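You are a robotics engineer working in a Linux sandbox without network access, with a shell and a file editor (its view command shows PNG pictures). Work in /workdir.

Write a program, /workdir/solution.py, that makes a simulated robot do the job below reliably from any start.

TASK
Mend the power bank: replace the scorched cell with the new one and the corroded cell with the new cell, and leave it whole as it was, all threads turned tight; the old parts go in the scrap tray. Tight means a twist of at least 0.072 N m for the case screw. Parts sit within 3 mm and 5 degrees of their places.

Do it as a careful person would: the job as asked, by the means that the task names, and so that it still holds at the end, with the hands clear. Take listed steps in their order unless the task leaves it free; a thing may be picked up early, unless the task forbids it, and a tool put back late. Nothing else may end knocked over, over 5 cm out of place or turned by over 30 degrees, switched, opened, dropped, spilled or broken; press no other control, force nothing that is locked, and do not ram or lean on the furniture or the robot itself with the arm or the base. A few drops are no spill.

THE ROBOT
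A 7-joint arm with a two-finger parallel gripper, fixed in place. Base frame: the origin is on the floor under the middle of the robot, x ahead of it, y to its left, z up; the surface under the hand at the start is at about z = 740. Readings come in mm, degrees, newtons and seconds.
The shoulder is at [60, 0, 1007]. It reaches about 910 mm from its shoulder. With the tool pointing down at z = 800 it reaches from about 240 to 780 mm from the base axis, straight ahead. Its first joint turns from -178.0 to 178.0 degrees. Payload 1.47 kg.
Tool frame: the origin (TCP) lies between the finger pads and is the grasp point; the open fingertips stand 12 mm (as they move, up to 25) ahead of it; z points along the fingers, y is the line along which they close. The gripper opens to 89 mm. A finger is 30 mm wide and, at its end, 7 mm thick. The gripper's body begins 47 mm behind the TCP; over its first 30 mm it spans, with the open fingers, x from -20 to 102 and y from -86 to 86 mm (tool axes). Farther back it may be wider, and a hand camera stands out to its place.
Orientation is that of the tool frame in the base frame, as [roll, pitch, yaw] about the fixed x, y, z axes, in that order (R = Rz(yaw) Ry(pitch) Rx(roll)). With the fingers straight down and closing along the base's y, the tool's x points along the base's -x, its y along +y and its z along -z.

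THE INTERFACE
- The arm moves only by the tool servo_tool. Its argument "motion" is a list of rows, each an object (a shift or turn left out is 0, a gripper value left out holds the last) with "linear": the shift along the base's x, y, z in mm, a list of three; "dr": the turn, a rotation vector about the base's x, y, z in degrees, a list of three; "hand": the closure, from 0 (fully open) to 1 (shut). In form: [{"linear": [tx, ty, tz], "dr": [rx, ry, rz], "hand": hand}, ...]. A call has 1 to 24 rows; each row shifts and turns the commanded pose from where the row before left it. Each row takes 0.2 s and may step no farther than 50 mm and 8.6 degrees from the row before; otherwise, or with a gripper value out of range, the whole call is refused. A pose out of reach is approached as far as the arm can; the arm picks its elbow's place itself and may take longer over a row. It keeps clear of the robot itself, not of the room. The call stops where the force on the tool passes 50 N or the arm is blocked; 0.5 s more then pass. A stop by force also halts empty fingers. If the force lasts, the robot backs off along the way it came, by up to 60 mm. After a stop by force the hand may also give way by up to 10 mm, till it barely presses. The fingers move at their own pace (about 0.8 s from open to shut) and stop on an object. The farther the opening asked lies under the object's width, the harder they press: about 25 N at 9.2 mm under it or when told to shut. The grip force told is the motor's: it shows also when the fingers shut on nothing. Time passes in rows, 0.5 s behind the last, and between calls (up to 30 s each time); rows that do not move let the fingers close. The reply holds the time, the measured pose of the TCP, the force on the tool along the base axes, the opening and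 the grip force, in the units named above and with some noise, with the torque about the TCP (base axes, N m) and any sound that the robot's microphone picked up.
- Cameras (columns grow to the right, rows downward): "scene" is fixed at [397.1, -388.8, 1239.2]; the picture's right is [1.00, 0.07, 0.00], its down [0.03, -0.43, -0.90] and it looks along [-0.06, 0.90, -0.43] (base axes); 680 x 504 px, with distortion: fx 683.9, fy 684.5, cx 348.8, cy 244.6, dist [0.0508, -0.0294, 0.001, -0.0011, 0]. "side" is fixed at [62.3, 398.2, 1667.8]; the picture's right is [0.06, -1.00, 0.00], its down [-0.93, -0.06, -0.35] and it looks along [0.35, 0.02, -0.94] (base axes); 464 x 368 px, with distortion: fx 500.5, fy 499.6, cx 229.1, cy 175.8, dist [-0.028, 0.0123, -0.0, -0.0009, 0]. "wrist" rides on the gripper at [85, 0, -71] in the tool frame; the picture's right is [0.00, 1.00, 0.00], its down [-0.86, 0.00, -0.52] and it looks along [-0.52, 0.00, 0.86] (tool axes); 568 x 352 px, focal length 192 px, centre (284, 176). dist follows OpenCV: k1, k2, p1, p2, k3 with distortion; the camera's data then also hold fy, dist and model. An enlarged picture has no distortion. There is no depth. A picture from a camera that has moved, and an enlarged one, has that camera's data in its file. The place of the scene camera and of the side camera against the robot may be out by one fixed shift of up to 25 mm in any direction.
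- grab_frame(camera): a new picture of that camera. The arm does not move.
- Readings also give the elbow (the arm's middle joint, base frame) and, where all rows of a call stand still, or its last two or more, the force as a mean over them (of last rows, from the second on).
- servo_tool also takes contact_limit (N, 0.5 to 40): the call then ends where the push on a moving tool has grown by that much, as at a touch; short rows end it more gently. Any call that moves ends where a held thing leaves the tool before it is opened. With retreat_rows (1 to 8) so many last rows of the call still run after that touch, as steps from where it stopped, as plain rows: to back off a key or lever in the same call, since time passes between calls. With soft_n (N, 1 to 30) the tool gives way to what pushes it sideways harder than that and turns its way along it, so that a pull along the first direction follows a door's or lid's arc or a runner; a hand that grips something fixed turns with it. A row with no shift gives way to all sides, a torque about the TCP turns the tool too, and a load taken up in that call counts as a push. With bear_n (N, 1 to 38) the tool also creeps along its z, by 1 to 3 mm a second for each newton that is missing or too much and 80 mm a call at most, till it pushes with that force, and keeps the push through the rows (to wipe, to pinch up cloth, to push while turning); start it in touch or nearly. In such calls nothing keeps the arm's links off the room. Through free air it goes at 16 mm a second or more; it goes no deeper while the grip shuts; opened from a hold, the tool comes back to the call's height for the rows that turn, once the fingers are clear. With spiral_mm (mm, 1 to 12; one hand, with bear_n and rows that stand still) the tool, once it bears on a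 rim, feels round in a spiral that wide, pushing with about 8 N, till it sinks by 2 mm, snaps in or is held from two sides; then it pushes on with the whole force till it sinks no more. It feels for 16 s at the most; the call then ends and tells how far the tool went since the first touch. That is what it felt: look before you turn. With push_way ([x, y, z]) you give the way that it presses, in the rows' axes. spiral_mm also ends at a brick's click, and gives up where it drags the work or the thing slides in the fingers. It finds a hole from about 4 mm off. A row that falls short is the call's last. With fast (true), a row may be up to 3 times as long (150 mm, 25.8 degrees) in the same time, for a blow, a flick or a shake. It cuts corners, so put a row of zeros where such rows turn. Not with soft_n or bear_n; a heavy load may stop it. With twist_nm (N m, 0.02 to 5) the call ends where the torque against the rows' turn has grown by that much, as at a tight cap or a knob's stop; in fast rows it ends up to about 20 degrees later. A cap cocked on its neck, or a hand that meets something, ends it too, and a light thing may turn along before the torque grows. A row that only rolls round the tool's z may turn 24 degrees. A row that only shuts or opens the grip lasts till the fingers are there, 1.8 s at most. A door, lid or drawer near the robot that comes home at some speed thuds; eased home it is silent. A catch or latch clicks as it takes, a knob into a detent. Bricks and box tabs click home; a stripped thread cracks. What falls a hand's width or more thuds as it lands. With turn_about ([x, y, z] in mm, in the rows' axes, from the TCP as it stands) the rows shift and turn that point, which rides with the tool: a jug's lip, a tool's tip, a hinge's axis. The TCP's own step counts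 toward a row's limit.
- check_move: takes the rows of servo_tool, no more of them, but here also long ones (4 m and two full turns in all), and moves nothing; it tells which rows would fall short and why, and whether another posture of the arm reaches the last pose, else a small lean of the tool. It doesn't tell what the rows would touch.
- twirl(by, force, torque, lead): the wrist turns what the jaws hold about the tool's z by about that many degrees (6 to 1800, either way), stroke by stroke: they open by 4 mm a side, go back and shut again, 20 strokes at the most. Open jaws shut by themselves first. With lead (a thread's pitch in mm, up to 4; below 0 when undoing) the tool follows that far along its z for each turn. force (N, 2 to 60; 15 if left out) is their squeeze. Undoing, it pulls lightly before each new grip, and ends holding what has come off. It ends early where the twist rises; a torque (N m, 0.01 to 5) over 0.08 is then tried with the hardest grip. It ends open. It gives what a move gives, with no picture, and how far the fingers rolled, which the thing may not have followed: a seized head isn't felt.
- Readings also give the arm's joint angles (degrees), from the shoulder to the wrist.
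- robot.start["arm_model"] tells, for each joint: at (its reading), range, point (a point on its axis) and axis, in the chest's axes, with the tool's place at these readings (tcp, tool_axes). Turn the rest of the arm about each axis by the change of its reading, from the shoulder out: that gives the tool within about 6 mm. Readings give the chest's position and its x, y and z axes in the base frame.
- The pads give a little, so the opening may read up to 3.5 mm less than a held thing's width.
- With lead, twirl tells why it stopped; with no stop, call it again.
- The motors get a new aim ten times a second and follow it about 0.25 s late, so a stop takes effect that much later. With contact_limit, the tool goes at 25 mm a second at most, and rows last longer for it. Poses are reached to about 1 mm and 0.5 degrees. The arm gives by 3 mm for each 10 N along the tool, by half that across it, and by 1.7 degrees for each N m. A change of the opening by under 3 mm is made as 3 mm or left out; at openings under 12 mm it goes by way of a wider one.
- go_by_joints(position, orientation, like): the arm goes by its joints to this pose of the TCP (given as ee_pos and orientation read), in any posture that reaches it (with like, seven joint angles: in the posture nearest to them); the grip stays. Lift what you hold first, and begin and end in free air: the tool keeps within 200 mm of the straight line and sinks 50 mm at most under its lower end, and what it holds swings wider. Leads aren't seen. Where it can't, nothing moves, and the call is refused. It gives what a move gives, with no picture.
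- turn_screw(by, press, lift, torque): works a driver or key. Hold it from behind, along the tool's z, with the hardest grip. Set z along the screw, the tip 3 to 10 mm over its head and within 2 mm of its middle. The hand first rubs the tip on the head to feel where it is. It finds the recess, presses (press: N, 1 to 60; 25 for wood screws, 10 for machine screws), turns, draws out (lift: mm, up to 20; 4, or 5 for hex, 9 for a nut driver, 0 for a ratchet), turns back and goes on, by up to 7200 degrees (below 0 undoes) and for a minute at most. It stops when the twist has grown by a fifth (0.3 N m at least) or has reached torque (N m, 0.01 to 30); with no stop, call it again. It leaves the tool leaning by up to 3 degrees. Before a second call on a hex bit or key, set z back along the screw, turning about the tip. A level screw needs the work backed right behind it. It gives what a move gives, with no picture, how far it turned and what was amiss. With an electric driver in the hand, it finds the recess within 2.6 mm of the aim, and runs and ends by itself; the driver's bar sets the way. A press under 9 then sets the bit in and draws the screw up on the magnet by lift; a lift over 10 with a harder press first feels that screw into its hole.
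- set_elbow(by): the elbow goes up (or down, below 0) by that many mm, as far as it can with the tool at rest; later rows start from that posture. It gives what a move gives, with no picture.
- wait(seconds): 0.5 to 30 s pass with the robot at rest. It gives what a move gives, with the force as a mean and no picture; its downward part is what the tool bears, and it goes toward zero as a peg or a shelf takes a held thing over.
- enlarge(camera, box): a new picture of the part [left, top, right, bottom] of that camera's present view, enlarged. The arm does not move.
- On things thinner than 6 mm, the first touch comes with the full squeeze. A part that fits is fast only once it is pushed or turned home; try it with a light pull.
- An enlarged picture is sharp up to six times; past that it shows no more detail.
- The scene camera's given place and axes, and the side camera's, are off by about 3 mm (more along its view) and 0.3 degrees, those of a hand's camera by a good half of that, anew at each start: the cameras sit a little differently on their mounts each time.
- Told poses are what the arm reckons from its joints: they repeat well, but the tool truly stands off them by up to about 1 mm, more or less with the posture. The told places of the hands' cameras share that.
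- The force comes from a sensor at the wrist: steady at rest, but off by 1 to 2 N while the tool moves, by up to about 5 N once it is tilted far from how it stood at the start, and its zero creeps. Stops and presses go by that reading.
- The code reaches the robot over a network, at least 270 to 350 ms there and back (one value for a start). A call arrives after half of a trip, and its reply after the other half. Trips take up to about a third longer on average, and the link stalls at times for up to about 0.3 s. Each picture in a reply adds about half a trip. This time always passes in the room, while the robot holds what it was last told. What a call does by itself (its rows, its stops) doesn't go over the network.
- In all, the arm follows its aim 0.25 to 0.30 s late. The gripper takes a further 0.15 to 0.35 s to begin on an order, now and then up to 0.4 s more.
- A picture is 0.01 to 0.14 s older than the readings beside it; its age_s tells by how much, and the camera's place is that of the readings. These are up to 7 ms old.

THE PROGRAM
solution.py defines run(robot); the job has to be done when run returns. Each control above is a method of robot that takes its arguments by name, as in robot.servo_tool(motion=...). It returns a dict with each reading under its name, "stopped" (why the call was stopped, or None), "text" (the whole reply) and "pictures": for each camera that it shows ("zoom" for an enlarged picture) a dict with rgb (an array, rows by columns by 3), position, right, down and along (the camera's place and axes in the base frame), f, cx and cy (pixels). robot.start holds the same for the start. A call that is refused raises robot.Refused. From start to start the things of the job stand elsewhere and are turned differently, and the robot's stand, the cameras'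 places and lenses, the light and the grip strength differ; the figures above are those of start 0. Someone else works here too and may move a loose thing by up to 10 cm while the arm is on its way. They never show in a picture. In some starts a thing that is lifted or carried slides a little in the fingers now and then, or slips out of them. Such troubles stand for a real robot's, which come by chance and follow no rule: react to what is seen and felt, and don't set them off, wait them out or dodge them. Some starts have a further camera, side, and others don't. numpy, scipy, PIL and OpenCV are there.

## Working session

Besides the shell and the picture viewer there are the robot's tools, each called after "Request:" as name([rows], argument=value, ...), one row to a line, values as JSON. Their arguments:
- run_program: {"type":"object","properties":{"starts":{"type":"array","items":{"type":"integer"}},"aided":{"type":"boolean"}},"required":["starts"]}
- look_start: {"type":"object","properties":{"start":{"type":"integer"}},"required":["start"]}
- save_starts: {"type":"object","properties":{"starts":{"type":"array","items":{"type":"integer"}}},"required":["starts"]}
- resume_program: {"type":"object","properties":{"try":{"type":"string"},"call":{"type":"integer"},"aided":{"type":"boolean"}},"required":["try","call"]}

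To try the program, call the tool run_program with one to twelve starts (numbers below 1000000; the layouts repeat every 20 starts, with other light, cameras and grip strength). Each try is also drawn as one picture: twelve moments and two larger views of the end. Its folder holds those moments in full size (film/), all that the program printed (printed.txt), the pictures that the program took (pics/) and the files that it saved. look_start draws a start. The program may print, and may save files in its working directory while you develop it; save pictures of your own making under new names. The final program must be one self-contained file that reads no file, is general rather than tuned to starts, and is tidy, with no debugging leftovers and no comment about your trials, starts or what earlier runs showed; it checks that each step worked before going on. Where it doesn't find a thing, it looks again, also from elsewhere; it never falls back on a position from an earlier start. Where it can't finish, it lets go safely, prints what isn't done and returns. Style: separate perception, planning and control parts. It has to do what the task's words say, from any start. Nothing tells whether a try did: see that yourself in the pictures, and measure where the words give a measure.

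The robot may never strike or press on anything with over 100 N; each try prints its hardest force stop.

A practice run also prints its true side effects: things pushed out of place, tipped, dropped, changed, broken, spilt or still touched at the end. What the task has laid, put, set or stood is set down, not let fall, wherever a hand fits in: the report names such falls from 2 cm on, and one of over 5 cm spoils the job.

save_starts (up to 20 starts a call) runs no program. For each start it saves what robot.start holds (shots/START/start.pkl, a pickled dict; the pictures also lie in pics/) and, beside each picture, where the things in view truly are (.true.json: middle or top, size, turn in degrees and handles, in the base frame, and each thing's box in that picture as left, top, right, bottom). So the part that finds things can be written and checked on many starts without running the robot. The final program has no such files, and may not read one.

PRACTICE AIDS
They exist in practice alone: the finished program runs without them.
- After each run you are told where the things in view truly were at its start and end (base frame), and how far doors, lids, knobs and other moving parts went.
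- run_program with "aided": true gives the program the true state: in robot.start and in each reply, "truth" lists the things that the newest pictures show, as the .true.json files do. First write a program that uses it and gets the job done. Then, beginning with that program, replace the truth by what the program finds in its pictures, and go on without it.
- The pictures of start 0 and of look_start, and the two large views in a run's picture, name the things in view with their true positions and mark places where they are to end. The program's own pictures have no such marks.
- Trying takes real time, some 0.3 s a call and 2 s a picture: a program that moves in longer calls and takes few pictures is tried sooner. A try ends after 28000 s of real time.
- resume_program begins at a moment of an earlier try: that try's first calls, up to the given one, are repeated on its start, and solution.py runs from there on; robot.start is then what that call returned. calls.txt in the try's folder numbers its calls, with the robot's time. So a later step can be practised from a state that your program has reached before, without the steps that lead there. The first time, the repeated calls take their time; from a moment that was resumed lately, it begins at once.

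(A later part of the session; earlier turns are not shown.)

View /workdir/tmp/m0.png

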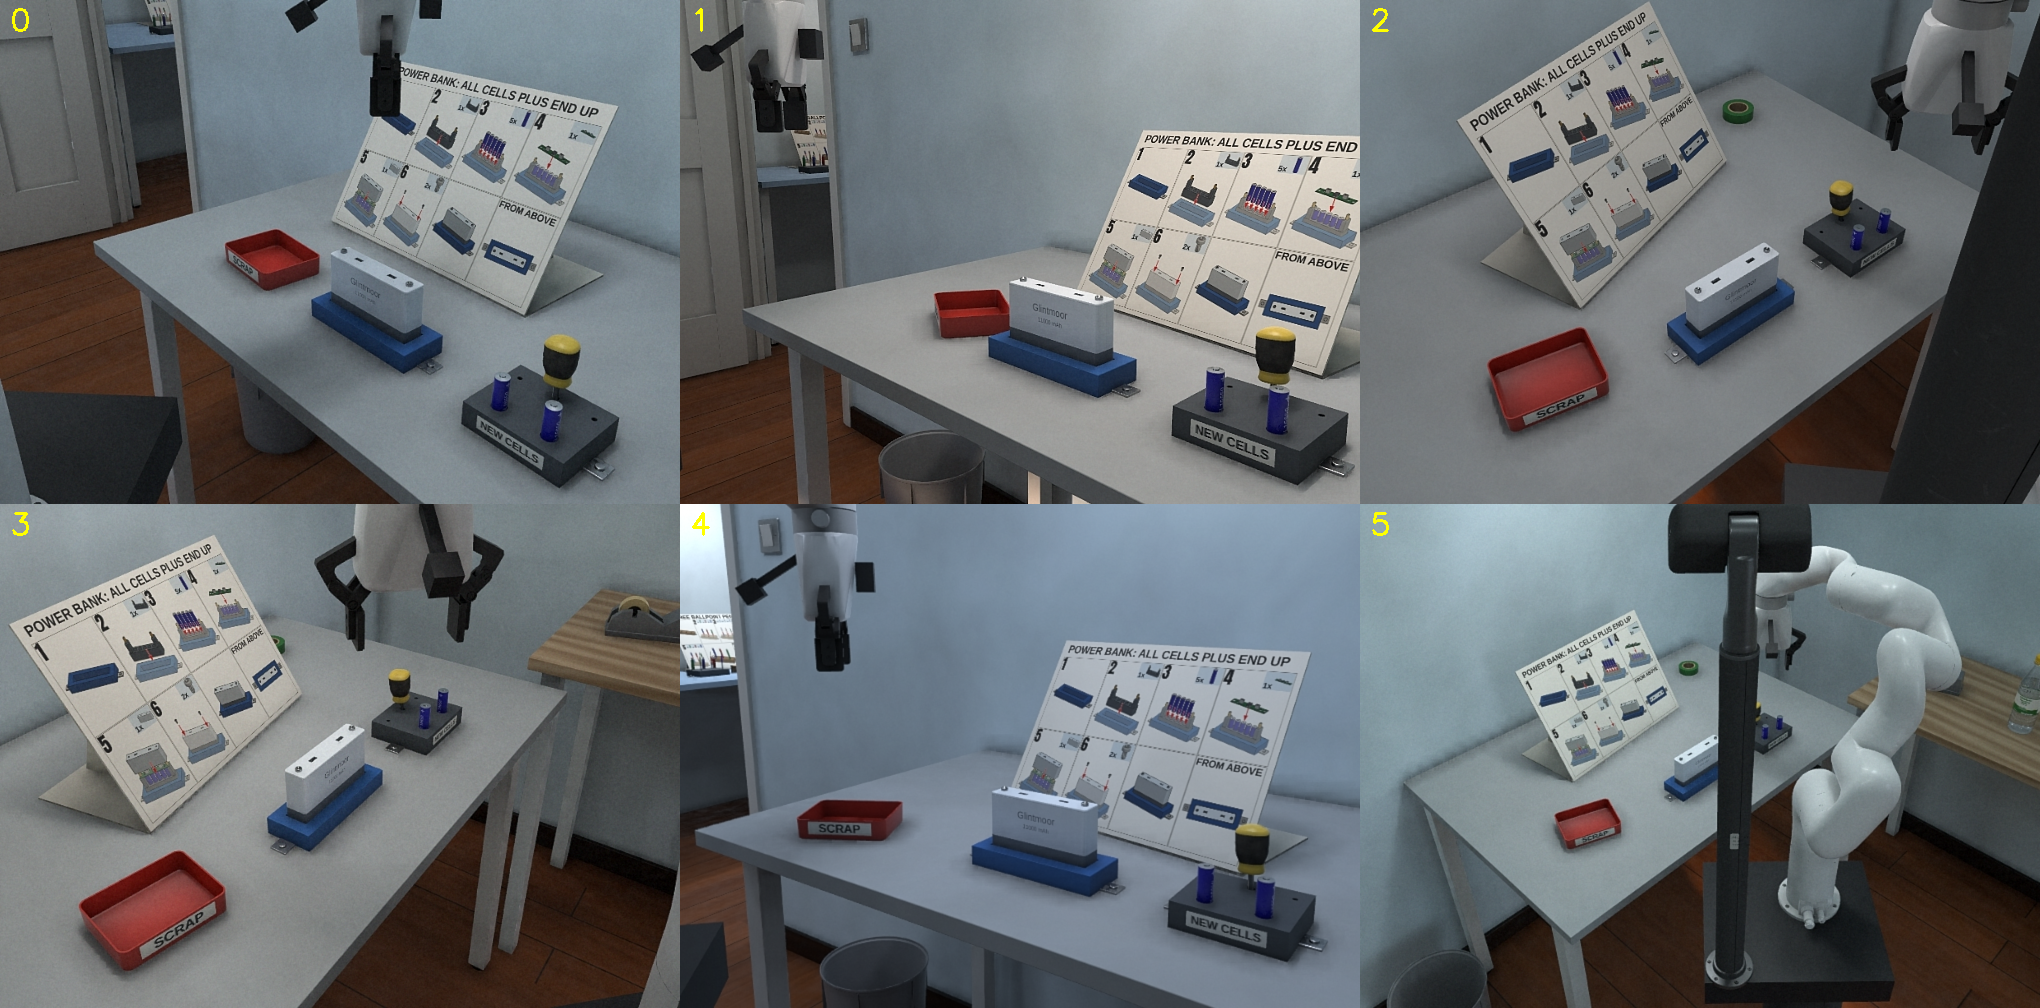

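View /workdir/tmp/m6.png

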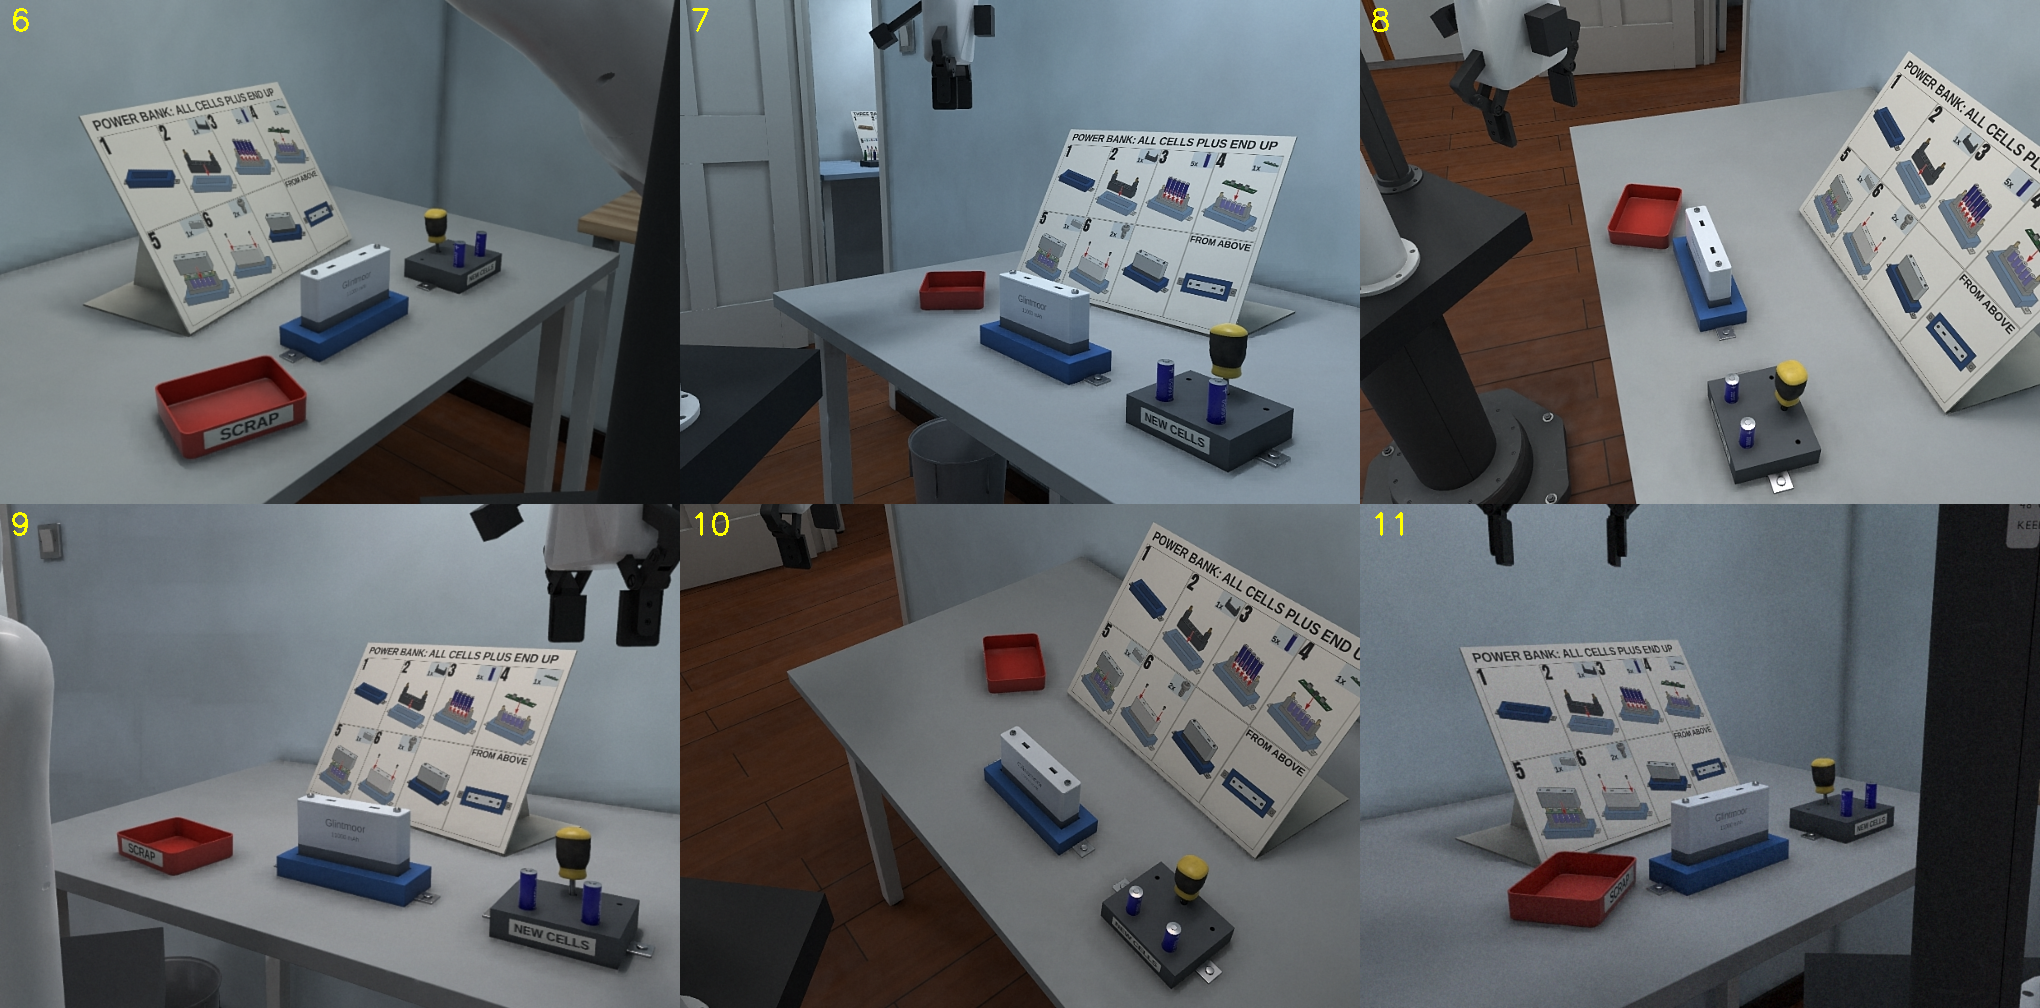

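View /workdir/tmp/m12.png

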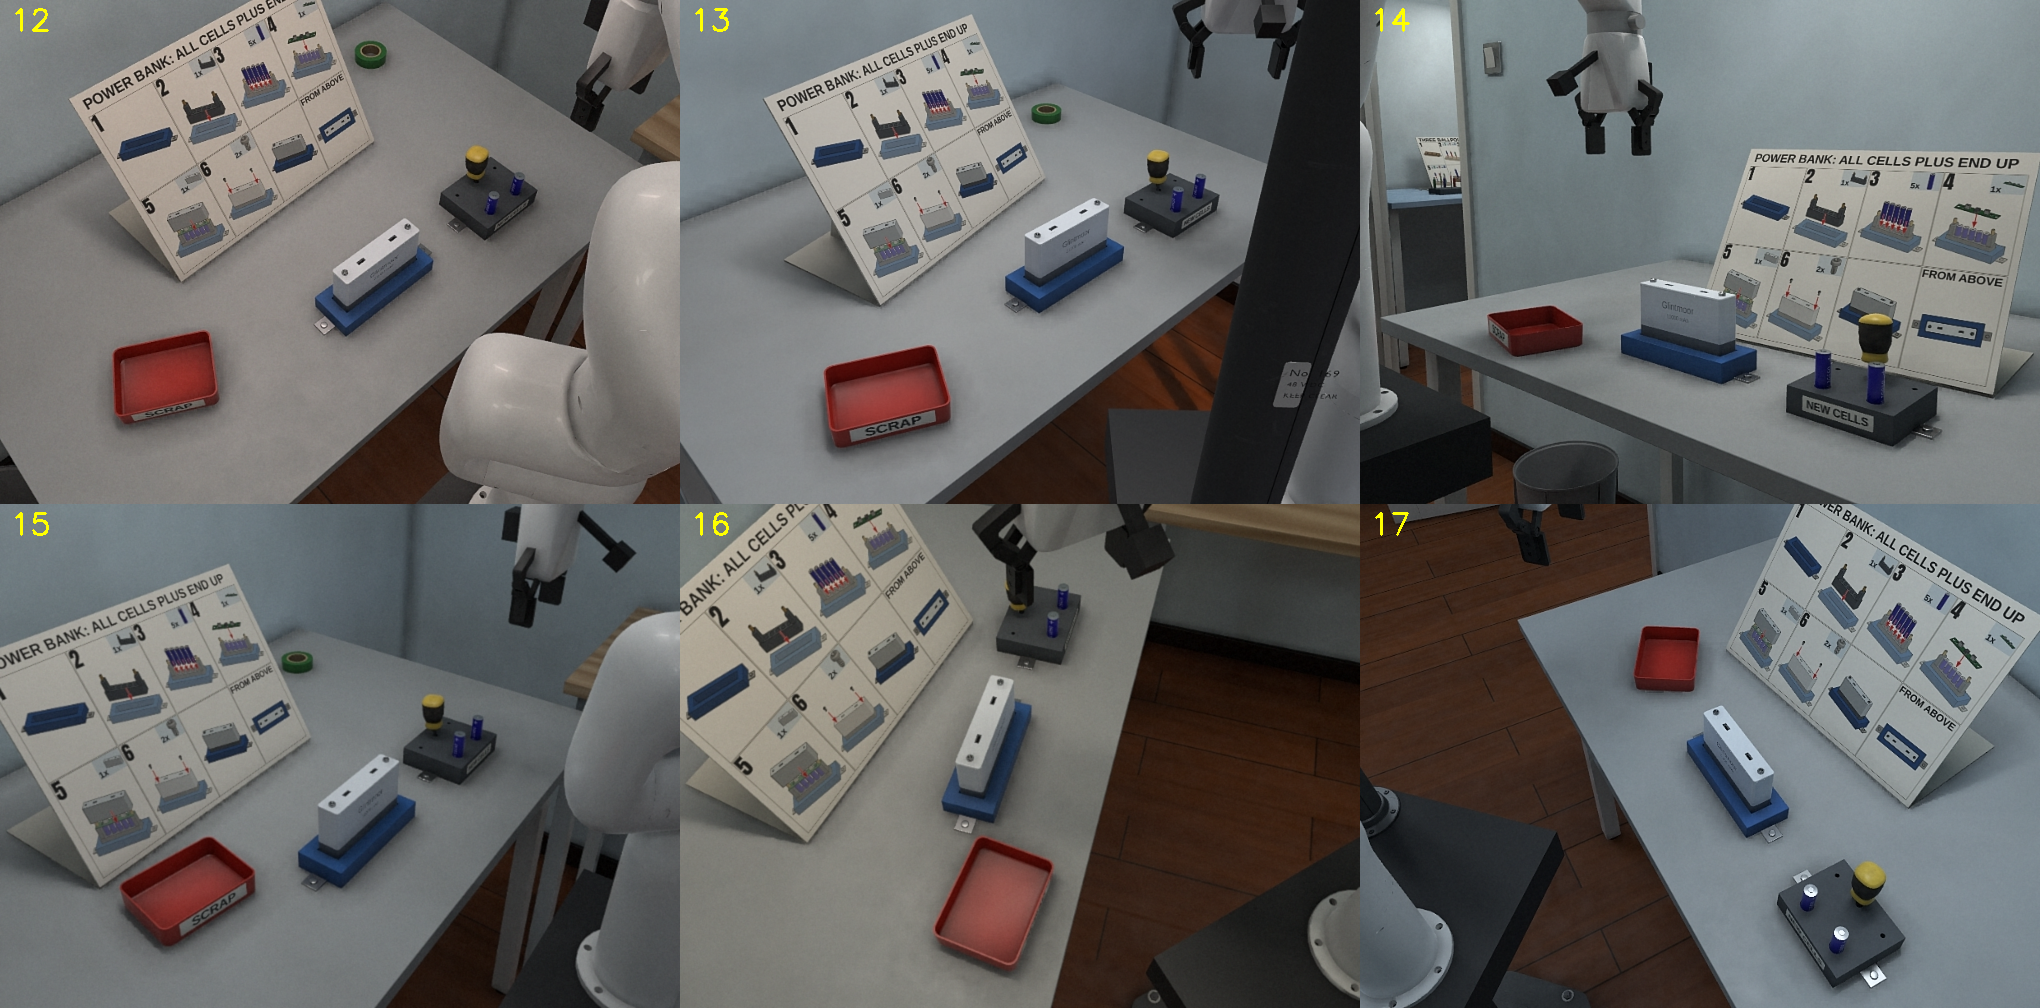

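```bash
cd /workdir; cat > tmp/truth.py <<'E'
import json,glob,numpy as np
def truth(i):
    T={}
    for f in glob.glob(f'/workdir/shots/{i}/pics/*.true.json'):
        for t in json.load(open(f))['things']:
            if 'centre' in t: T[(t['name'],tuple(t['centre']))]=t
    return list(T.values())
if __name__=='__main__':
  for i in range(20):
    T=truth(i)
    c=[t for t in T if t['name']=='top cover'][0]
    a=np.radians(c['yaw']);R=np.array([[np.cos(a),np.sin(a)],[-np.sin(a),np.cos(a)]])
    print(i,'cover',c['centre'],c['size'],c['yaw'],c['foot_top_z'])
    for t in sorted(T,key=lambda t:t['name']):
        if t['name'] in('top cover',):continue
        print('    ',t['name'],np.round(R@(np.array(t['centre'][:2])-c['centre'][:2])),t['size'] if i<3 or t['name'] in('lower case',) else '',t['yaw']-c['yaw'],t['foot_top_z'],end=';')
    print()
E
python3 tmp/truth.py | sed 's/     / /g; s/\.0//g'
```

```text
0 cover [378, 364, 808] [140, 32, 56] -45 [780, 836]
 case screw [-59.   0.] [9, 9, 14] 0 [826, 840]; case screw [59. -0.] [9, 9, 14] 0 [826, 840]; cell [220. -28.] [16, 16, 65] 0 [744, 809]; cell [281. -28.] [16, 16, 65] 0 [744, 809]; circuit board [0. 0.] [132, 24, 16] 0 [816, 832]; leaflet [-102.  280.] [420, 193, 265] -1 [740, 1005]; lower case [0. 0.] [140, 32, 87] 0 [746, 833]; scrap tray [-241.   11.] [130, 100, 30] -5 [740, 770]; stubby screwdriver [247.  35.] [95, 36, 33] 42 [743, 841];
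1 cover [555, 329, 808] [140, 32, 56] -45 [780, 836]
 case screw [-59.   0.] [9, 9, 14] 0 [826, 840]; case screw [59. -0.] [9, 9, 14] 0 [826, 840]; cell [221. -28.] [16, 16, 65] 0 [744, 809]; cell [280. -28.] [16, 16, 65] 0 [744, 809]; circuit board [0. 0.] [132, 24, 16] 0 [816, 832]; lower case [0. 0.] [140, 32, 87] 0 [746, 833]; scrap tray [-207.   40.] [130, 100, 30] -33 [740, 770];
2 cover [378, 293, 808] [140, 32, 56] -45 [780, 836]
 case screw [-59.   0.] [9, 9, 14] 0 [826, 840]; case screw [59. -0.] [9, 9, 14] 0 [826, 840]; cell [220. -28.] [16, 16, 65] 0 [744, 809]; cell [280. -27.] [16, 16, 65] 0 [744, 809]; circuit board [0. 0.] [132, 24, 16] 0 [816, 832]; lower case [0. 0.] [140, 32, 87] 0 [746, 833]; stubby screwdriver [247.  35.] [95, 36, 33] 42 [743, 841];
3 cover [520, 223, 808] [140, 32, 56] -45 [780, 836]
 case screw [-59.   0.]  0 [826, 840]; case screw [59. -0.]  0 [826, 840]; cell [220. -29.]  0 [744, 809]; cell [280. -28.]  0 [744, 809]; circuit board [0. 0.]  0 [816, 832]; lower case [0. 0.] [140, 32, 87] 0 [746, 833]; scrap tray [-269.   44.]  -12 [740, 770]; stubby screwdriver [247.  34.]  42 [743, 841];
4 cover [520, 293, 808] [140, 32, 56] -45 [780, 836]
 case screw [-59.   0.]  0 [826, 840]; case screw [59. -0.]  0 [826, 840]; cell [220. -28.]  0 [744, 809]; cell [279. -28.]  0 [744, 809]; circuit board [0. 0.]  0 [816, 832]; lower case [0. 0.] [140, 32, 87] 0 [746, 833]; scrap tray [-324.  -27.]  29 [740, 770];
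5 cover [449, 223, 808] [140, 32, 56] -45 [780, 836]
 case screw [-59.   0.]  0 [826, 840]; case screw [59. -0.]  0 [826, 840]; cell [221. -28.]  0 [744, 809]; cell [280. -28.]  0 [744, 809]; circuit board [0. 0.]  0 [816, 832]; lower case [0. 0.] [140, 32, 87] 0 [746, 833]; stubby screwdriver [247.  34.]  42 [743, 841];
6 cover [484, 258, 808] [140, 32, 56] -45 [780, 836]
 case screw [-59.   0.]  0 [826, 840]; case screw [59. -0.]  0 [826, 840]; cell [220. -28.]  0 [744, 809]; cell [281. -28.]  0 [744, 809]; circuit board [0. 0.]  0 [816, 832]; lower case [0. 0.] [140, 32, 87] 0 [746, 833]; stubby screwdriver [248.  35.]  42 [743, 841];
7 cover [449, 223, 808] [140, 32, 56] -45 [780, 836]
 case screw [-59.   0.]  0 [826, 840]; case screw [59. -0.]  0 [826, 840]; cell [221. -28.]  0 [744, 809]; cell [280. -28.]  0 [744, 809]; circuit board [0. 0.]  0 [816, 832]; leaflet [-100.  298.]  6 [740, 1005]; lower case [0. 0.] [140, 32, 87] 0 [746, 833]; scrap tray [-289.   56.]  -36 [740, 770];
8 cover [520, 223, 808] [140, 32, 56] -45 [780, 836]
 case screw [-59.   0.]  0 [826, 840]; case screw [59. -0.]  0 [826, 840]; cell [220. -29.]  0 [744, 809]; cell [280. -28.]  0 [744, 809]; circuit board [0. 0.]  0 [816, 832]; lower case [0. 0.] [140, 32, 87] 0 [746, 833]; scrap tray [-168.  -62.]  -24 [740, 770]; stubby screwdriver [247.  34.]  42 [743, 841];
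9 cover [378, 293, 808] [140, 32, 56] -45 [780, 836]
 case screw [-59.   0.]  0 [826, 840]; case screw [59. -0.]  0 [826, 840]; cell [220. -28.]  0 [744, 809]; cell [280. -27.]  0 [744, 809]; circuit board [0. 0.]  0 [816, 832]; lower case [0. 0.] [140, 32, 87] 0 [746, 833]; stubby screwdriver [247.  35.]  42 [743, 841];
10 cover [414, 399, 808] [140, 32, 56] -45 [780, 836]
 case screw [-60.   1.]  0 [826, 840]; case screw [59. -0.]  0 [826, 840]; cell [219. -28.]  0 [744, 809]; cell [279. -28.]  0 [744, 809]; circuit board [0. 0.]  0 [816, 832]; lower case [0. 0.] [140, 32, 87] 0 [746, 833];
11 cover [378, 293, 808] [140, 32, 56] -45 [780, 836]
 case screw [-59.   0.]  0 [826, 840]; case screw [59. -0.]  0 [826, 840]; cell [220. -28.]  0 [744, 809]; cell [280. -27.]  0 [744, 809]; circuit board [0. 0.]  0 [816, 832]; lower case [0. 0.] [140, 32, 87] 0 [746, 833]; scrap tray [-180.   45.]  34 [740, 770];
12 cover [425, -110, 808] [140, 32, 56] -90 [780, 836]
 case screw [-59.   0.]  0 [826, 840]; case screw [60. -0.]  0 [826, 840]; cell [220. -28.]  0 [744, 809]; cell [280. -28.]  0 [744, 809]; circuit board [0. 0.]  0 [816, 832]; lower case [0. 0.] [140, 32, 87] 0 [746, 833]; stubby screwdriver [247.  35.]  42 [743, 841];
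13 cover [414, 258, 808] [140, 32, 56] -45 [780, 836]
 case screw [-59.   0.]  0 [826, 840]; case screw [59. -0.]  0 [826, 840]; cell [219. -28.]  0 [744, 809]; cell [280. -28.]  0 [744, 809]; circuit board [0. 0.]  0 [816, 832]; lower case [0. 0.] [140, 32, 87] 0 [746, 833]; stubby screwdriver [247.  35.]  42 [743, 841];
14 cover [425, -160, 808] [140, 32, 56] -90 [780, 836]
 case screw [-59.   0.]  0 [826, 840]; case screw [60. -0.]  0 [826, 840]; cell [220. -28.]  0 [744, 809]; cell [280. -28.]  0 [744, 809]; circuit board [0. 0.]  0 [816, 832]; leaflet [122. 212.]  4 [740, 1005]; lower case [0. 0.] [140, 32, 87] 0 [746, 833]; scrap tray [-226.  -73.]  -17 [740, 770];
15 cover [425, -10, 808] [140, 32, 56] -90 [780, 836]
 case screw [-59.   0.]  0 [826, 840]; case screw [60. -0.]  0 [826, 840]; cell [220. -28.]  0 [744, 809]; cell [280. -28.]  0 [744, 809]; circuit board [0. 0.]  0 [816, 832]; lower case [0. 0.] [140, 32, 87] 0 [746, 833]; stubby screwdriver [247.  35.]  42 [743, 841];
16 cover [484, 258, 808] [140, 32, 56] -45 [780, 836]
 case screw [-59.   0.]  0 [826, 840]; case screw [59. -0.]  0 [826, 840]; cell [220. -28.]  0 [744, 809]; cell [281. -28.]  0 [744, 809]; circuit board [0. 0.]  0 [816, 832]; leaflet [ 47. 235.]  -10 [740, 1005]; lower case [0. 0.] [140, 32, 87] 0 [746, 833]; scrap tray [-189.  -69.]  -6 [740, 770]; stubby screwdriver [248.  35.]  42 [743, 841];
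17 cover [378, 364, 808] [140, 32, 56] -45 [780, 836]
 case screw [-59.   0.]  0 [826, 840]; case screw [59. -0.]  0 [826, 840]; cell [220. -28.]  0 [744, 809]; cell [281. -28.]  0 [744, 809]; circuit board [0. 0.]  0 [816, 832]; lower case [0. 0.] [140, 32, 87] 0 [746, 833]; scrap tray [-274.   28.]  -32 [740, 770];
18 cover [414, 329, 808] [140, 32, 56] -45 [780, 836]
 case screw [-59.   0.]  0 [826, 840]; case screw [59. -0.]  0 [826, 840]; cell [220. -29.]  0 [744, 809]; cell [280. -28.]  0 [744, 809]; circuit board [0. 0.]  0 [816, 832]; lower case [0. 0.] [140, 32, 87] 0 [746, 833]; stubby screwdriver [247.  34.]  42 [743, 841];
19 cover [414, 258, 808] [140, 32, 56] -45 [780, 836]
 case screw [-59.   0.]  0 [826, 840]; case screw [59. -0.]  0 [826, 840]; cell [219. -28.]  0 [744, 809]; cell [280. -28.]  0 [744, 809]; circuit board [0. 0.]  0 [816, 832]; lower case [0. 0.] [140, 32, 87] 0 [746, 833]; scrap tray [-229.   -4.]  -20 [740, 770];
```

```bash
cd /workdir; cat > solution.py <<'E'
import numpy as np, os
from scipy.spatial.transform import Rotation as Rot
def run(robot):
    print(os.getcwd(), os.listdir('.'), os.path.exists('/workdir/tmp'))
    print([a for a in dir(robot) if not a.startswith('_')])
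    for box in ([340,55,490,200],[470,70,620,220],[325,165,475,300],[440,180,590,320],[310,240,450,380],[460,325,620,490]):
        r=robot.enlarge(camera='scene',box=box)
        print(r['text'],{k:v for k,v in r['pictures']['zoom'].items() if k!='rgb'},r['pictures']['zoom']['rgb'].shape)
    r=robot.servo_tool(motion=[{'linear':[0,0,-25],'dr':[0,0,-7.5]}]*6)
    print(r['text'],r.keys(),r['pictures'].keys())
    print(r.get('truth'))
    r=robot.grab_frame(camera='wrist')
    print(r['text'],r.keys(),r['pictures'].keys())
    r=robot.enlarge(camera='wrist',box=[184,76,384,276])
    print(r['text'],{k:v for k,v in r['pictures']['zoom'].items() if k!='rgb'},r['pictures']['zoom']['rgb'].shape)
    r=robot.check_move(motion=[{'linear':[0,0,-25],'dr':[0,0,-7.5]}]*6)
    print(r)
E
```

```text
(no output)
```

Request:
run_program(starts=[0], aided=true)

```text
start 0: the program ran to its end; ended at 6 s after 10 calls; force stops 0; side effects: none; picture: runs/002_start0/film.png
truly, at the start (base frame, mm): lower case middle [378.0, 364.0, 789.0], turned -45.0 degrees; circuit board middle [378.0, 364.0, 824.0], turned -45.0 degrees; top cover middle [378.0, 364.0, 808.0], turned -45.0 degrees; cell middle [514.0, 189.0, 776.0], turned -45.0 degrees; cell middle [557.0, 146.0, 776.0], turned -45.0 degrees; case screw middle [336.0, 406.0, 833.0], turned -45.0 degrees; case screw middle [420.0, 322.0, 833.0], turned -45.0 degrees; scrap tray top [215.0, 542.0, 742.0], turned -50.0 degrees; stubby screwdriver middle [578.0, 214.0, 792.0], turned -3.0 degrees; leaflet middle [504.0, 634.0, 873.0], turned -46.0 degrees; scrap tray middle [215.0, 542.0, 755.0], turned -50.0 degrees
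truly, at the end (base frame, mm): lower case middle [378.0, 364.0, 789.0], turned -45.0 degrees; circuit board middle [378.0, 364.0, 824.0], turned -45.0 degrees; top cover middle [378.0, 364.0, 808.0], turned -45.0 degrees; cell middle [514.0, 189.0, 776.0], turned -45.0 degrees; cell middle [557.0, 146.0, 776.0], turned -45.0 degrees; case screw middle [336.0, 406.0, 833.0], turned -45.0 degrees; case screw middle [420.0, 322.0, 833.0], turned -45.0 degrees; scrap tray top [215.0, 542.0, 742.0], turned -50.0 degrees; stubby screwdriver middle [578.0, 214.0, 792.0], turned -3.0 degrees; scrap tray middle [215.0, 542.0, 755.0], turned -50.0 degrees; leaflet middle [504.0, 634.0, 873.0], turned -46.0 degrees
.0], 'yaw': -50.0}, {'name': 'stubby screwdriver', 'centre': [578.0, 214.0, 792.0], 'size': [95.0, 36.0, 33.0], 'yaw': -3.0, 'tilt': 88, 'foot_top_z': [743.0, 841.0], 'handles': [[576.0, 213.0, 818.0]]}, {'name': 'scrap tray', 'centre': [215.0, 542.0, 755.0], 'size': [130.0, 100.0, 30.0], 'yaw': -50.0, 'tilt': 0, 'foot_top_z': [740.0, 770.0]}, {'name': 'leaflet', 'centre': [504.0, 634.0, 873.0], 'size': [420.0, 193.0, 265.0], 'yaw': -46.0, 'tilt': 0, 'foot_top_z': [740.0, 1005.0]}]
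taken dict_keys(['stopped', 'text', 'taken', 'truth', 'pictures']) dict_keys(['wrist'])
1.76 times; it has an f, cx and cy of its own {'position': array([327.7, 428.4, 972.2]), 'right': array([ 0.7053,  0.7089, -0.0048]), 'down': array([ 0.6085, -0.6018,  0.5173]), 'along': array([ 0.3637, -0.3677, -0.8558]), 'f': 337.1, 'cx': 284.0, 'cy': 176.0, 'age_s': 0.027} (352, 568, 3)
{'stopped': None, 'text': 'every row is in reach', 'every row is in reach': '', 'truth': [{'name': 'lower case', 'centre': [378.0, 364.0, 789.0], 'size': [140.0, 32.0, 87.0], 'yaw': -45.0, 'tilt': 0, 'foot_top_z': [746.0, 833.0]}, {'name': 'circuit board', 'centre': [378.0, 364.0, 824.0], 'size': [132.0, 24.0, 16.0], 'yaw': -45.0, 'tilt': 0, 'foot_top_z': [816.0, 832.0]}, {'name': 'top cover', 'centre': [378.0, 364.0, 808.0], 'size': [140.0, 32.0, 56.0], 'yaw': -45.0, 'tilt': 0, 'foot_top_z': [780.0, 836.0]}, {'name': 'cell', 'centre': [514.0, 189.0, 776.0], 'size': [16.0, 16.0, 65.0], 'yaw': -45.0, 'tilt': 0, 'foot_top_z': [744.0, 809.0]}, {'name': 'cell', 'centre': [557.0, 146.0, 776.0], 'size': [16.0, 16.0, 65.0], 'yaw': -45.0, 'tilt': 0, 'foot_top_z': [744.0, 809.0]}, {'name': 'case screw', 'centre': [336.0, 406.0, 833.0], 'size': [9.0, 9.0, 14.0], 'yaw': -45.0, 'tilt': 0, 'foot_top_z': [826.0, 840.0]}, {'name': 'case screw', 'centre': [420.0, 322.0, 833.0], 'size': [9.0, 9.0, 14.0], 'yaw': -45.0, 'tilt': 0, 'foot_top_z': [826.0, 840.0]}, {'name': 'scrap tray', 'top': [215.0, 542.0, 742.0], 'size': [122.0, 92.0], 'yaw': -50.0}, {'name': 'stubby screwdriver', 'centre': [578.0, 214.0, 792.0], 'size': [95.0, 36.0, 33.0], 'yaw': -3.0, 'tilt': 88, 'foot_top_z': [743.0, 841.0], 'handles': [[576.0, 213.0, 818.0]]}, {'name': 'scrap tray', 'centre': [215.0, 542.0, 755.0], 'size': [130.0, 100.0, 30.0], 'yaw':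 -50.0, 'tilt': 0, 'foot_top_z': [740.0, 770.0]}, {'name': 'leaflet', 'centre': [504.0, 634.0, 873.0], 'size': [420.0, 193.0, 265.0], 'yaw': -46.0, 'tilt': 0, 'foot_top_z': [740.0, 1005.0]}], 'pictures': {}}
```

```bash
cd /workdir; ls -R runs/002_start0; cut -c1-600 runs/002_start0/printed.txt; cat runs/002_start0/calls.txt; cd runs/002_start0/pics; python3 -c "
import cv2,glob,numpy as np
f=sorted(glob.glob('*zoom.png'));print(f)
a=[cv2.imread(x) for x in f[:6]]
cv2.imwrite('/workdir/tmp/a.png',np.vstack([np.hstack(a[:3]),np.hstack(a[3:])]))"
```

```text
runs/002_start0:
calls.txt
film
film.png
pics
printed.txt
solution.py

runs/002_start0/film:
00_0s.png
01_0s.png
02_0s.png
03_5s.png
04_5s.png
05_5s.png
06_5s.png
07_5s.png
08_5s.png
09_6s.png
10_6s.png
11_6s.png

runs/002_start0/pics:
000_scene.json
000_scene.png
000_side.json
000_side.png
000_wrist.json
000_wrist.png
001_zoom.json
001_zoom.png
002_zoom.json
002_zoom.png
003_zoom.json
003_zoom.png
004_zoom.json
004_zoom.png
005_zoom.json
005_zoom.png
006_zoom.json
006_zoom.png
008_wrist.json
008_wrist.png
010_zoom.json
010_zoom.png
/workdir/runs/002_start0 ['.link', 'solution.py', 'printed.txt', 'pics'] True
['Refused', 'start']
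3.51 times; it has an f, cx and cy of its own {'position': array([ 397.1, -388.8, 1239.2]), 'right': array([0.9975, 0.0701, 0.    ]), 'down': array([ 0.03  , -0.4278, -0.9034]), 'along': array([-0.0633,  0.9012, -0.4288]), 'f': 2399.7, 'cx': 107.9, 'cy': 662.8, 'age_s': 0.125} (507, 680, 3)
3.39 times; it has an f, cx and cy of its own {'position': array([ 397.1, -388.8, 1239.2]), 'right': array([0.9975, 0.0701, 0.    ]), 'down': array([ 0.03  , -0.4278, -0.9034]), 'along': array([-0.0633,  0.9012, -0.4288]), 'f': 2320.7, 'cx': -322.5, 'cy': 589.8, 'age_s': 0.118} (507, 680, 3)
3.76 times; it has an f, cx and cy of its own {'position': array([ 397.1, -388.8, 1239.2]), 'right': array([0.9975, 0.0701, 0.    ]), 'down': array([ 0.03  , -0.4278, -0.9034]), 'along': array([-0.0633,  0.9012, -0.4288]), 'f': 2571.9, 'cx': 147.5, 'cy': 298.8, 'age_s': 0.075} (507, 680, 3)
3.63 times; it has an f, cx and cy of its own {'position': array([ 397.1, -388.8, 1239.2]), 'right': array([0.9975, 0.0701, 0.    ]), 'down': array([ 0.03  , -0.4278, -0.9034]), 'along': array([-0.0633,  0.9012, -0.4288]), 'f': 2481.4, 'cx': -261.0, 'cy': 233.8, 'age_s': 0.072} (507, 680, 3)
3.63 times; it has an f, cx and cy of its own {'position': array([ 397.1, -388.8, 1239.2]), 'right': array([0.9975, 0.0701, 0.    ]), 'down': array([ 0.03  , -0.4278, -0.9034]), 'along': array([-0.0633,  0.9012, -0.4288]), 'f': 2484.3, 'cx': 226.5, 'cy': 16.6, 'age_s': 0.126} (507, 680, 3)
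3.10 times; it has an f, cx and cy of its own {'position': array([ 397.1, -388.8, 1239.2]), 'right': array([0.9975, 0.0701, 0.    ]), 'down': array([ 0.03  , -0.4278, -0.9034]), 'along': array([-0.0633,  0.9012, -0.4288]), 'f': 2117.5, 'cx': -248.3, 'cy': -246.7, 'age_s': 0.092} (507, 680, 3)
t: 4.9
ee_pos: [386.7, 368.6, 901.6]
orientation: [-179.7, 0.0, 135.0]
contact_force: [0.1, 0.3, 0.1]
ft_torque: [-0.04, 0.01, 0.0]
finger_gap: 88.9
grip_force: 0.0
joint angles: [48.0, 8.6, 0.5, 117.7, -0.1, 54.0, -86.5]
elbow: [124.1, 71.1, 1288.8]
joints allow a turn about the tool's z of: [260.0, -90.0]
chest position: [-0.1, -0.0, 1007.1]
chest axes: [[1.0, 0.0, 0.0], [0.0, 1.0, 0.0], [0.0, 0.0, 1.0]] dict_keys(['stopped', 'text', 't', 'ee_pos', 'orientation', 'contact_force', 'ft_torque', 'finger_gap', 'grip_force', 'joint angles', 'elbow', "joints allow a turn about the tool's z of", 'chest position', 'chest axes', 'truth', 'pictures']) dict_keys([])
[{'name': 'lower case', 'centre': [378.0, 364.0, 789.0], 'size': [140.0, 32.0, 87.0], 'yaw': -45.0, 'tilt': 0, 'foot_top_z': [746.0, 833.0]}, {'name': 'circuit board', 'centre': [378.0, 364.0, 824.0], 'size': [132.0, 24.0, 16.0], 'yaw': -45.0, 'tilt': 0, 'foot_top_z': [816.0, 832.0]}, {'name': 'top cover', 'centre': [378.0, 364.0, 808.0], 'size': [140.0, 32.0, 56.0], 'yaw': -45.0, 'tilt': 0, 'foot_top_z': [780.0, 836.0]}, {'name': 'cell', 'centre': [514.0, 189.0, 776.0], 'size': [16.0, 16.0, 65.0], 'yaw': -45.0, 'tilt': 0, 'foot_top_z': [744.0, 809.0]}, {'name': 'cell', 'centre': [557.0, 146.0
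taken dict_keys(['stopped', 'text', 'taken', 'truth', 'pictures']) dict_keys(['wrist'])
1.76 times; it has an f, cx and cy of its own {'position': array([327.7, 428.4, 972.2]), 'right': array([ 0.7053,  0.7089, -0.0048]), 'down': array([ 0.6085, -0.6018,  0.5173]), 'along': array([ 0.3637, -0.3677, -0.8558]), 'f': 337.1, 'cx': 284.0, 'cy': 176.0, 'age_s': 0.027} (352, 568, 3)
{'stopped': None, 'text': 'every row is in reach', 'every row is in reach': '', 'truth': [{'name': 'lower case', 'centre': [378.0, 364.0, 789.0], 'size': [140.0, 32.0, 87.0], 'yaw': -45.0, 'tilt': 0, 'foot_top_z': [746.0, 833.0]}, {'name': 'circuit board', 'centre': [378.0, 364.0, 824.0], 'size': [132.0, 24.0, 16.0], 'yaw': -45.0, 'tilt': 0, 'foot_top_z': [816.0, 832.0]}, {'name': 'top cover', 'centre': [378.0, 364.0, 808.0], 'size': [140.0, 32.0, 56.0], 'yaw': -45.0, 'tilt': 0, 'foot_top_z': [780.0, 836.0]}, {'name': 'cell', 'centre': [514.0, 189.0, 776.0], 'size': [16.0, 16.0, 65.0], 'yaw': 
1 0.2 s enlarge
2 0.6 s enlarge
3 1.1 s enlarge
4 1.7 s enlarge
5 2.2 s enlarge
6 2.7 s enlarge
7 4.9 s servo_tool
8 5.2 s grab_frame
9 5.7 s enlarge
10 6.2 s check_move
['001_zoom.png', '002_zoom.png', '003_zoom.png', '004_zoom.png', '005_zoom.png', '006_zoom.png', '010_zoom.png']
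```

View /workdir/tmp/a.png

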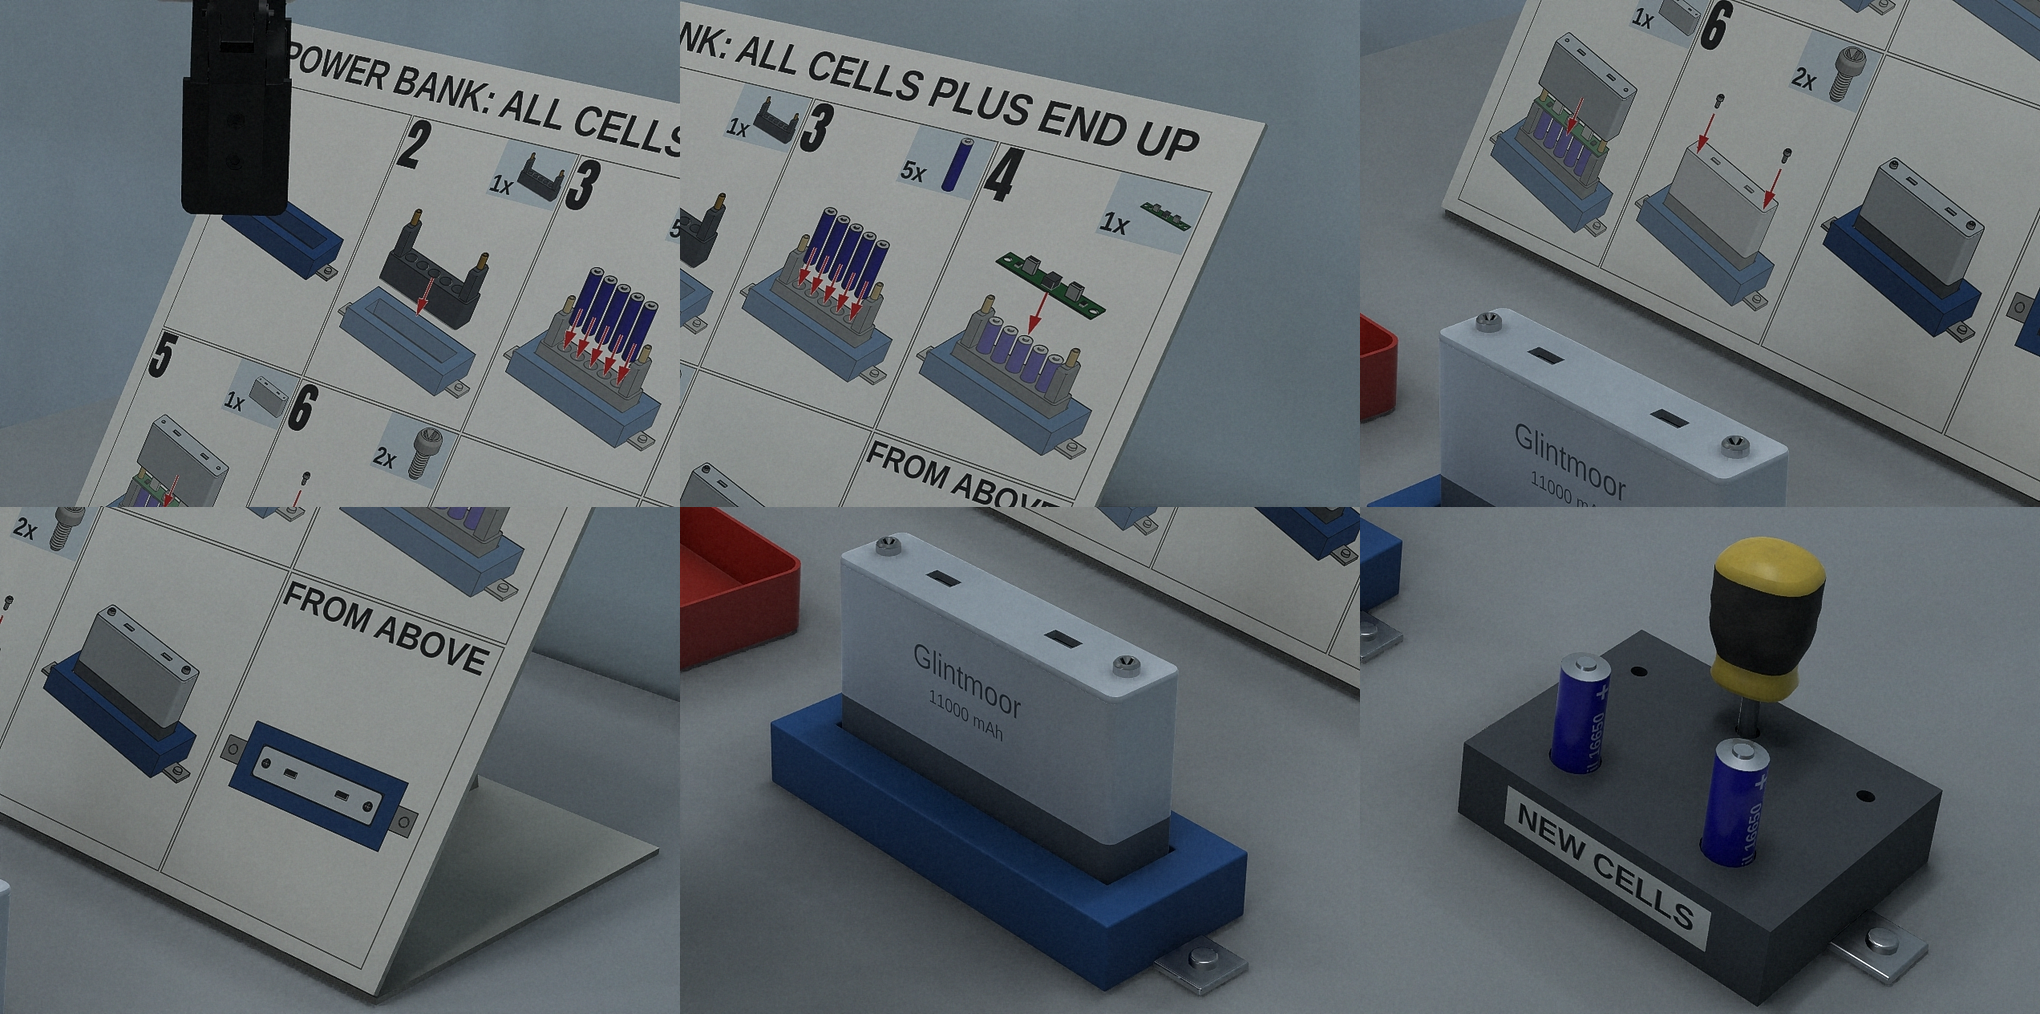

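```bash
mkdir -p /workdir/dev; cd /workdir; cat > dev/lib.py <<'E'
import numpy as np, cv2, pickle, os
from scipy.spatial.transform import Rotation as Rot
LOG=open('log.txt','a')
def log(*a):
    print(*a,file=LOG,flush=True)
def down(yaw): return Rot.from_euler('xyz',[180,0,yaw],degrees=True)
def project(pic,P):
    d=np.asarray(P,float)-pic['position']
    z=d@pic['along']
    return np.stack([pic['cx']+pic['f']*(d@pic['right'])/z,pic['cy']+pic['f']*(d@pic['down'])/z],-1)
class Dev:
    def __init__(s,robot,c,yaw):
        s.r=robot; s.last=robot.start; s.yaw=yaw
        s.c=np.array([c[0],c[1],0.]); s.R=Rot.from_euler('z',yaw,degrees=True); s.n=0
        if 'ee_pos' not in s.last: s.last=robot.wait(seconds=0.5)
    def W(s,u,v,z): return s.c+s.R.apply([u,v,z])
    def L(s,p): return s.R.inv().apply(np.array(p)-s.c)
    @property
    def pos(s): return np.array(s.last['ee_pos'])
    @property
    def rot(s): return Rot.from_euler('xyz',s.last['orientation'],degrees=True)
    def call(s,name,tag='',**k):
        r=getattr(s.r,name)(**k)
        if 'ee_pos' in r: s.last=r
        known={'stopped','text','t','ee_pos','orientation','contact_force','ft_torque','finger_gap','grip_force','joint angles','elbow',"joints allow a turn about the tool's z of",'chest position','chest axes','truth','pictures'}
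        if 'ee_pos' in r:
            log(tag or name,'t',r['t'],'p',np.round(s.L(r['ee_pos']),1),r['orientation'],'F',np.round(s.R.inv().apply(r['contact_force']),1),'T',r['ft_torque'],'gap',r['finger_gap'],r['grip_force'],r['stopped'] or '',{a:b for a,b in r.items() if a not in known} or '')
        else: log(name,r['text'])
        return r
    def go(s,u,v,z,yaw=None,step=30,hand=None,fix=1,R=None,**k):
        p=s.W(u,v,z)
        if R is None: R=s.rot if yaw is None else down(s.yaw+yaw)
        for it in range(fix+1):
            d=p-s.pos; w=(R*s.rot.inv()).as_rotvec(degrees=True)
            if it and np.linalg.norm(d)<0.15 and np.linalg.norm(w)<0.1: break
            n=int(max(1,np.ceil(np.linalg.norm(d)/step),np.ceil(np.linalg.norm(w)/8.4)))
            row={'linear':(d/n).tolist(),'dr':(w/n).tolist()}
            if hand is not None: row['hand']=hand
            while n>0:
                r=s.call('servo_tool','go',motion=[row]*min(n,24),**k); n-=24
                if r['stopped']: return r
        return r
    def rel(s,d,n=1,hand=None,tag='rel',**k):
        row={'linear':(s.R.apply(d)/n).tolist()}
        if hand is not None: row['hand']=hand
        return s.call('servo_tool',tag,motion=[row]*n,**k)
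    def hand(s,h): return s.call('servo_tool','hand%.3f'%h,motion=[{'hand':h}])
    def gap(s,g): return s.hand(float(np.clip(1-g/88.9,0,1)))
    def wait(s,t=0.5): return s.call('wait',seconds=t)
    def snap(s,name,P=None,zoom=1,cam='wrist'):
        if P is None:
            r=s.r.grab_frame(camera=cam); pic=r['pictures'][cam]
        else:
            if cam=='wrist':
                R=s.rot; c=dict(position=s.pos+R.apply([85,0,-71]),right=R.apply([0,1,0]),down=R.apply([-.856,0,-.517]),along=R.apply([-.517,0,.856]),f=191.6,cx=284,cy=176); W,H=568,352
            else:
                if not hasattr(s,cam): setattr(s,cam,s.r.grab_frame(camera=cam)['pictures'][cam])
                c=getattr(s,cam); H,W=c['rgb'].shape[:2]
            x,y=project(c,s.W(*P)); w,h=W/zoom/2,H/zoom/2
            x=np.clip(x,w,W-w); y=np.clip(y,h,H-h)
            r=s.r.enlarge(camera=cam,box=[float(x-w),float(y-h),float(x+w),float(y+h)]); pic=r['pictures']['zoom']
        pic=dict(pic,ee_pos=s.pos,orientation=s.last['orientation'],gap=s.last['finger_gap'],truth=r.get('truth'))
        pickle.dump(pic,open(name+'.pkl','wb')); cv2.imwrite(name+'.png',pic['rgb'][:,:,::-1])
        return pic
    def truth(s,*names):
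        r=s.r.grab_frame(camera='scene')
        for t in r.get('truth',[]):
            if 'centre' in t and any(n in t['name'] for n in names): log('   ',t['name'],np.round(s.L(t['centre']),1),t['size'],t['yaw'],t['tilt'],t['foot_top_z'])
E
cat > dev/mont.py <<'E'
import sys,cv2,numpy as np,os
def mont(files,out,cols=3,w=568,h=352):
    a=[]
    for f in files:
        im=cv2.imread(f) if isinstance(f,str) else f
        s=min(w/im.shape[1],h/im.shape[0]); im=cv2.resize(im,None,fx=s,fy=s,interpolation=cv2.INTER_AREA if s<1 else cv2.INTER_CUBIC)
        c=np.zeros((h,w,3),np.uint8); c[:im.shape[0],:im.shape[1]]=im[:h,:w]
        if isinstance(f,str): cv2.putText(c,os.path.basename(f)[:-4],(4,14),0,0.5,(0,255,255),1)
        a.append(c)
    while len(a)%cols:a.append(a[0]*0)
    cv2.imwrite(out,np.vstack([np.hstack(a[i:i+cols]) for i in range(0,len(a),cols)]))
if __name__=='__main__': mont(sys.argv[2:],'/workdir/tmp/a.png',int(sys.argv[1]))
E
cat > solution.py <<'E'
import sys; sys.path.insert(0,'/workdir/dev')
from lib import *
def run(robot):
    d=Dev(robot,(378.3,364.16),-45)
    d.go(0,0,960,180); d.snap('a0')
    d.go(0,0,900,180); d.snap('a1',(0,0,836),2)
    d.go(-59.5,0,885,180); d.snap('a2',(-59.5,0,840),6)
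    d.go(0,0,880,90)
    for g in (88.9,70,50,40,32,24,16,12,9,0):
        d.gap(g)
        if g in (50,32,16,0): d.snap('g%d'%g,(0,0,d.pos[2]-20),2.5)
        if g<=24:
            d.go(0,0,866,90)
            d.rel([0,0,-12],24,contact_limit=3); d.wait(); d.go(0,0,880,90)
    d.gap(16)
    d.go(0,0,900,90); d.go(250,0,900,90); d.snap('a3',(250,0,790),2)
    d.go(250,0,900,180); d.snap('a4',(250,0,790),2)
E
```

```text
(no output)
```

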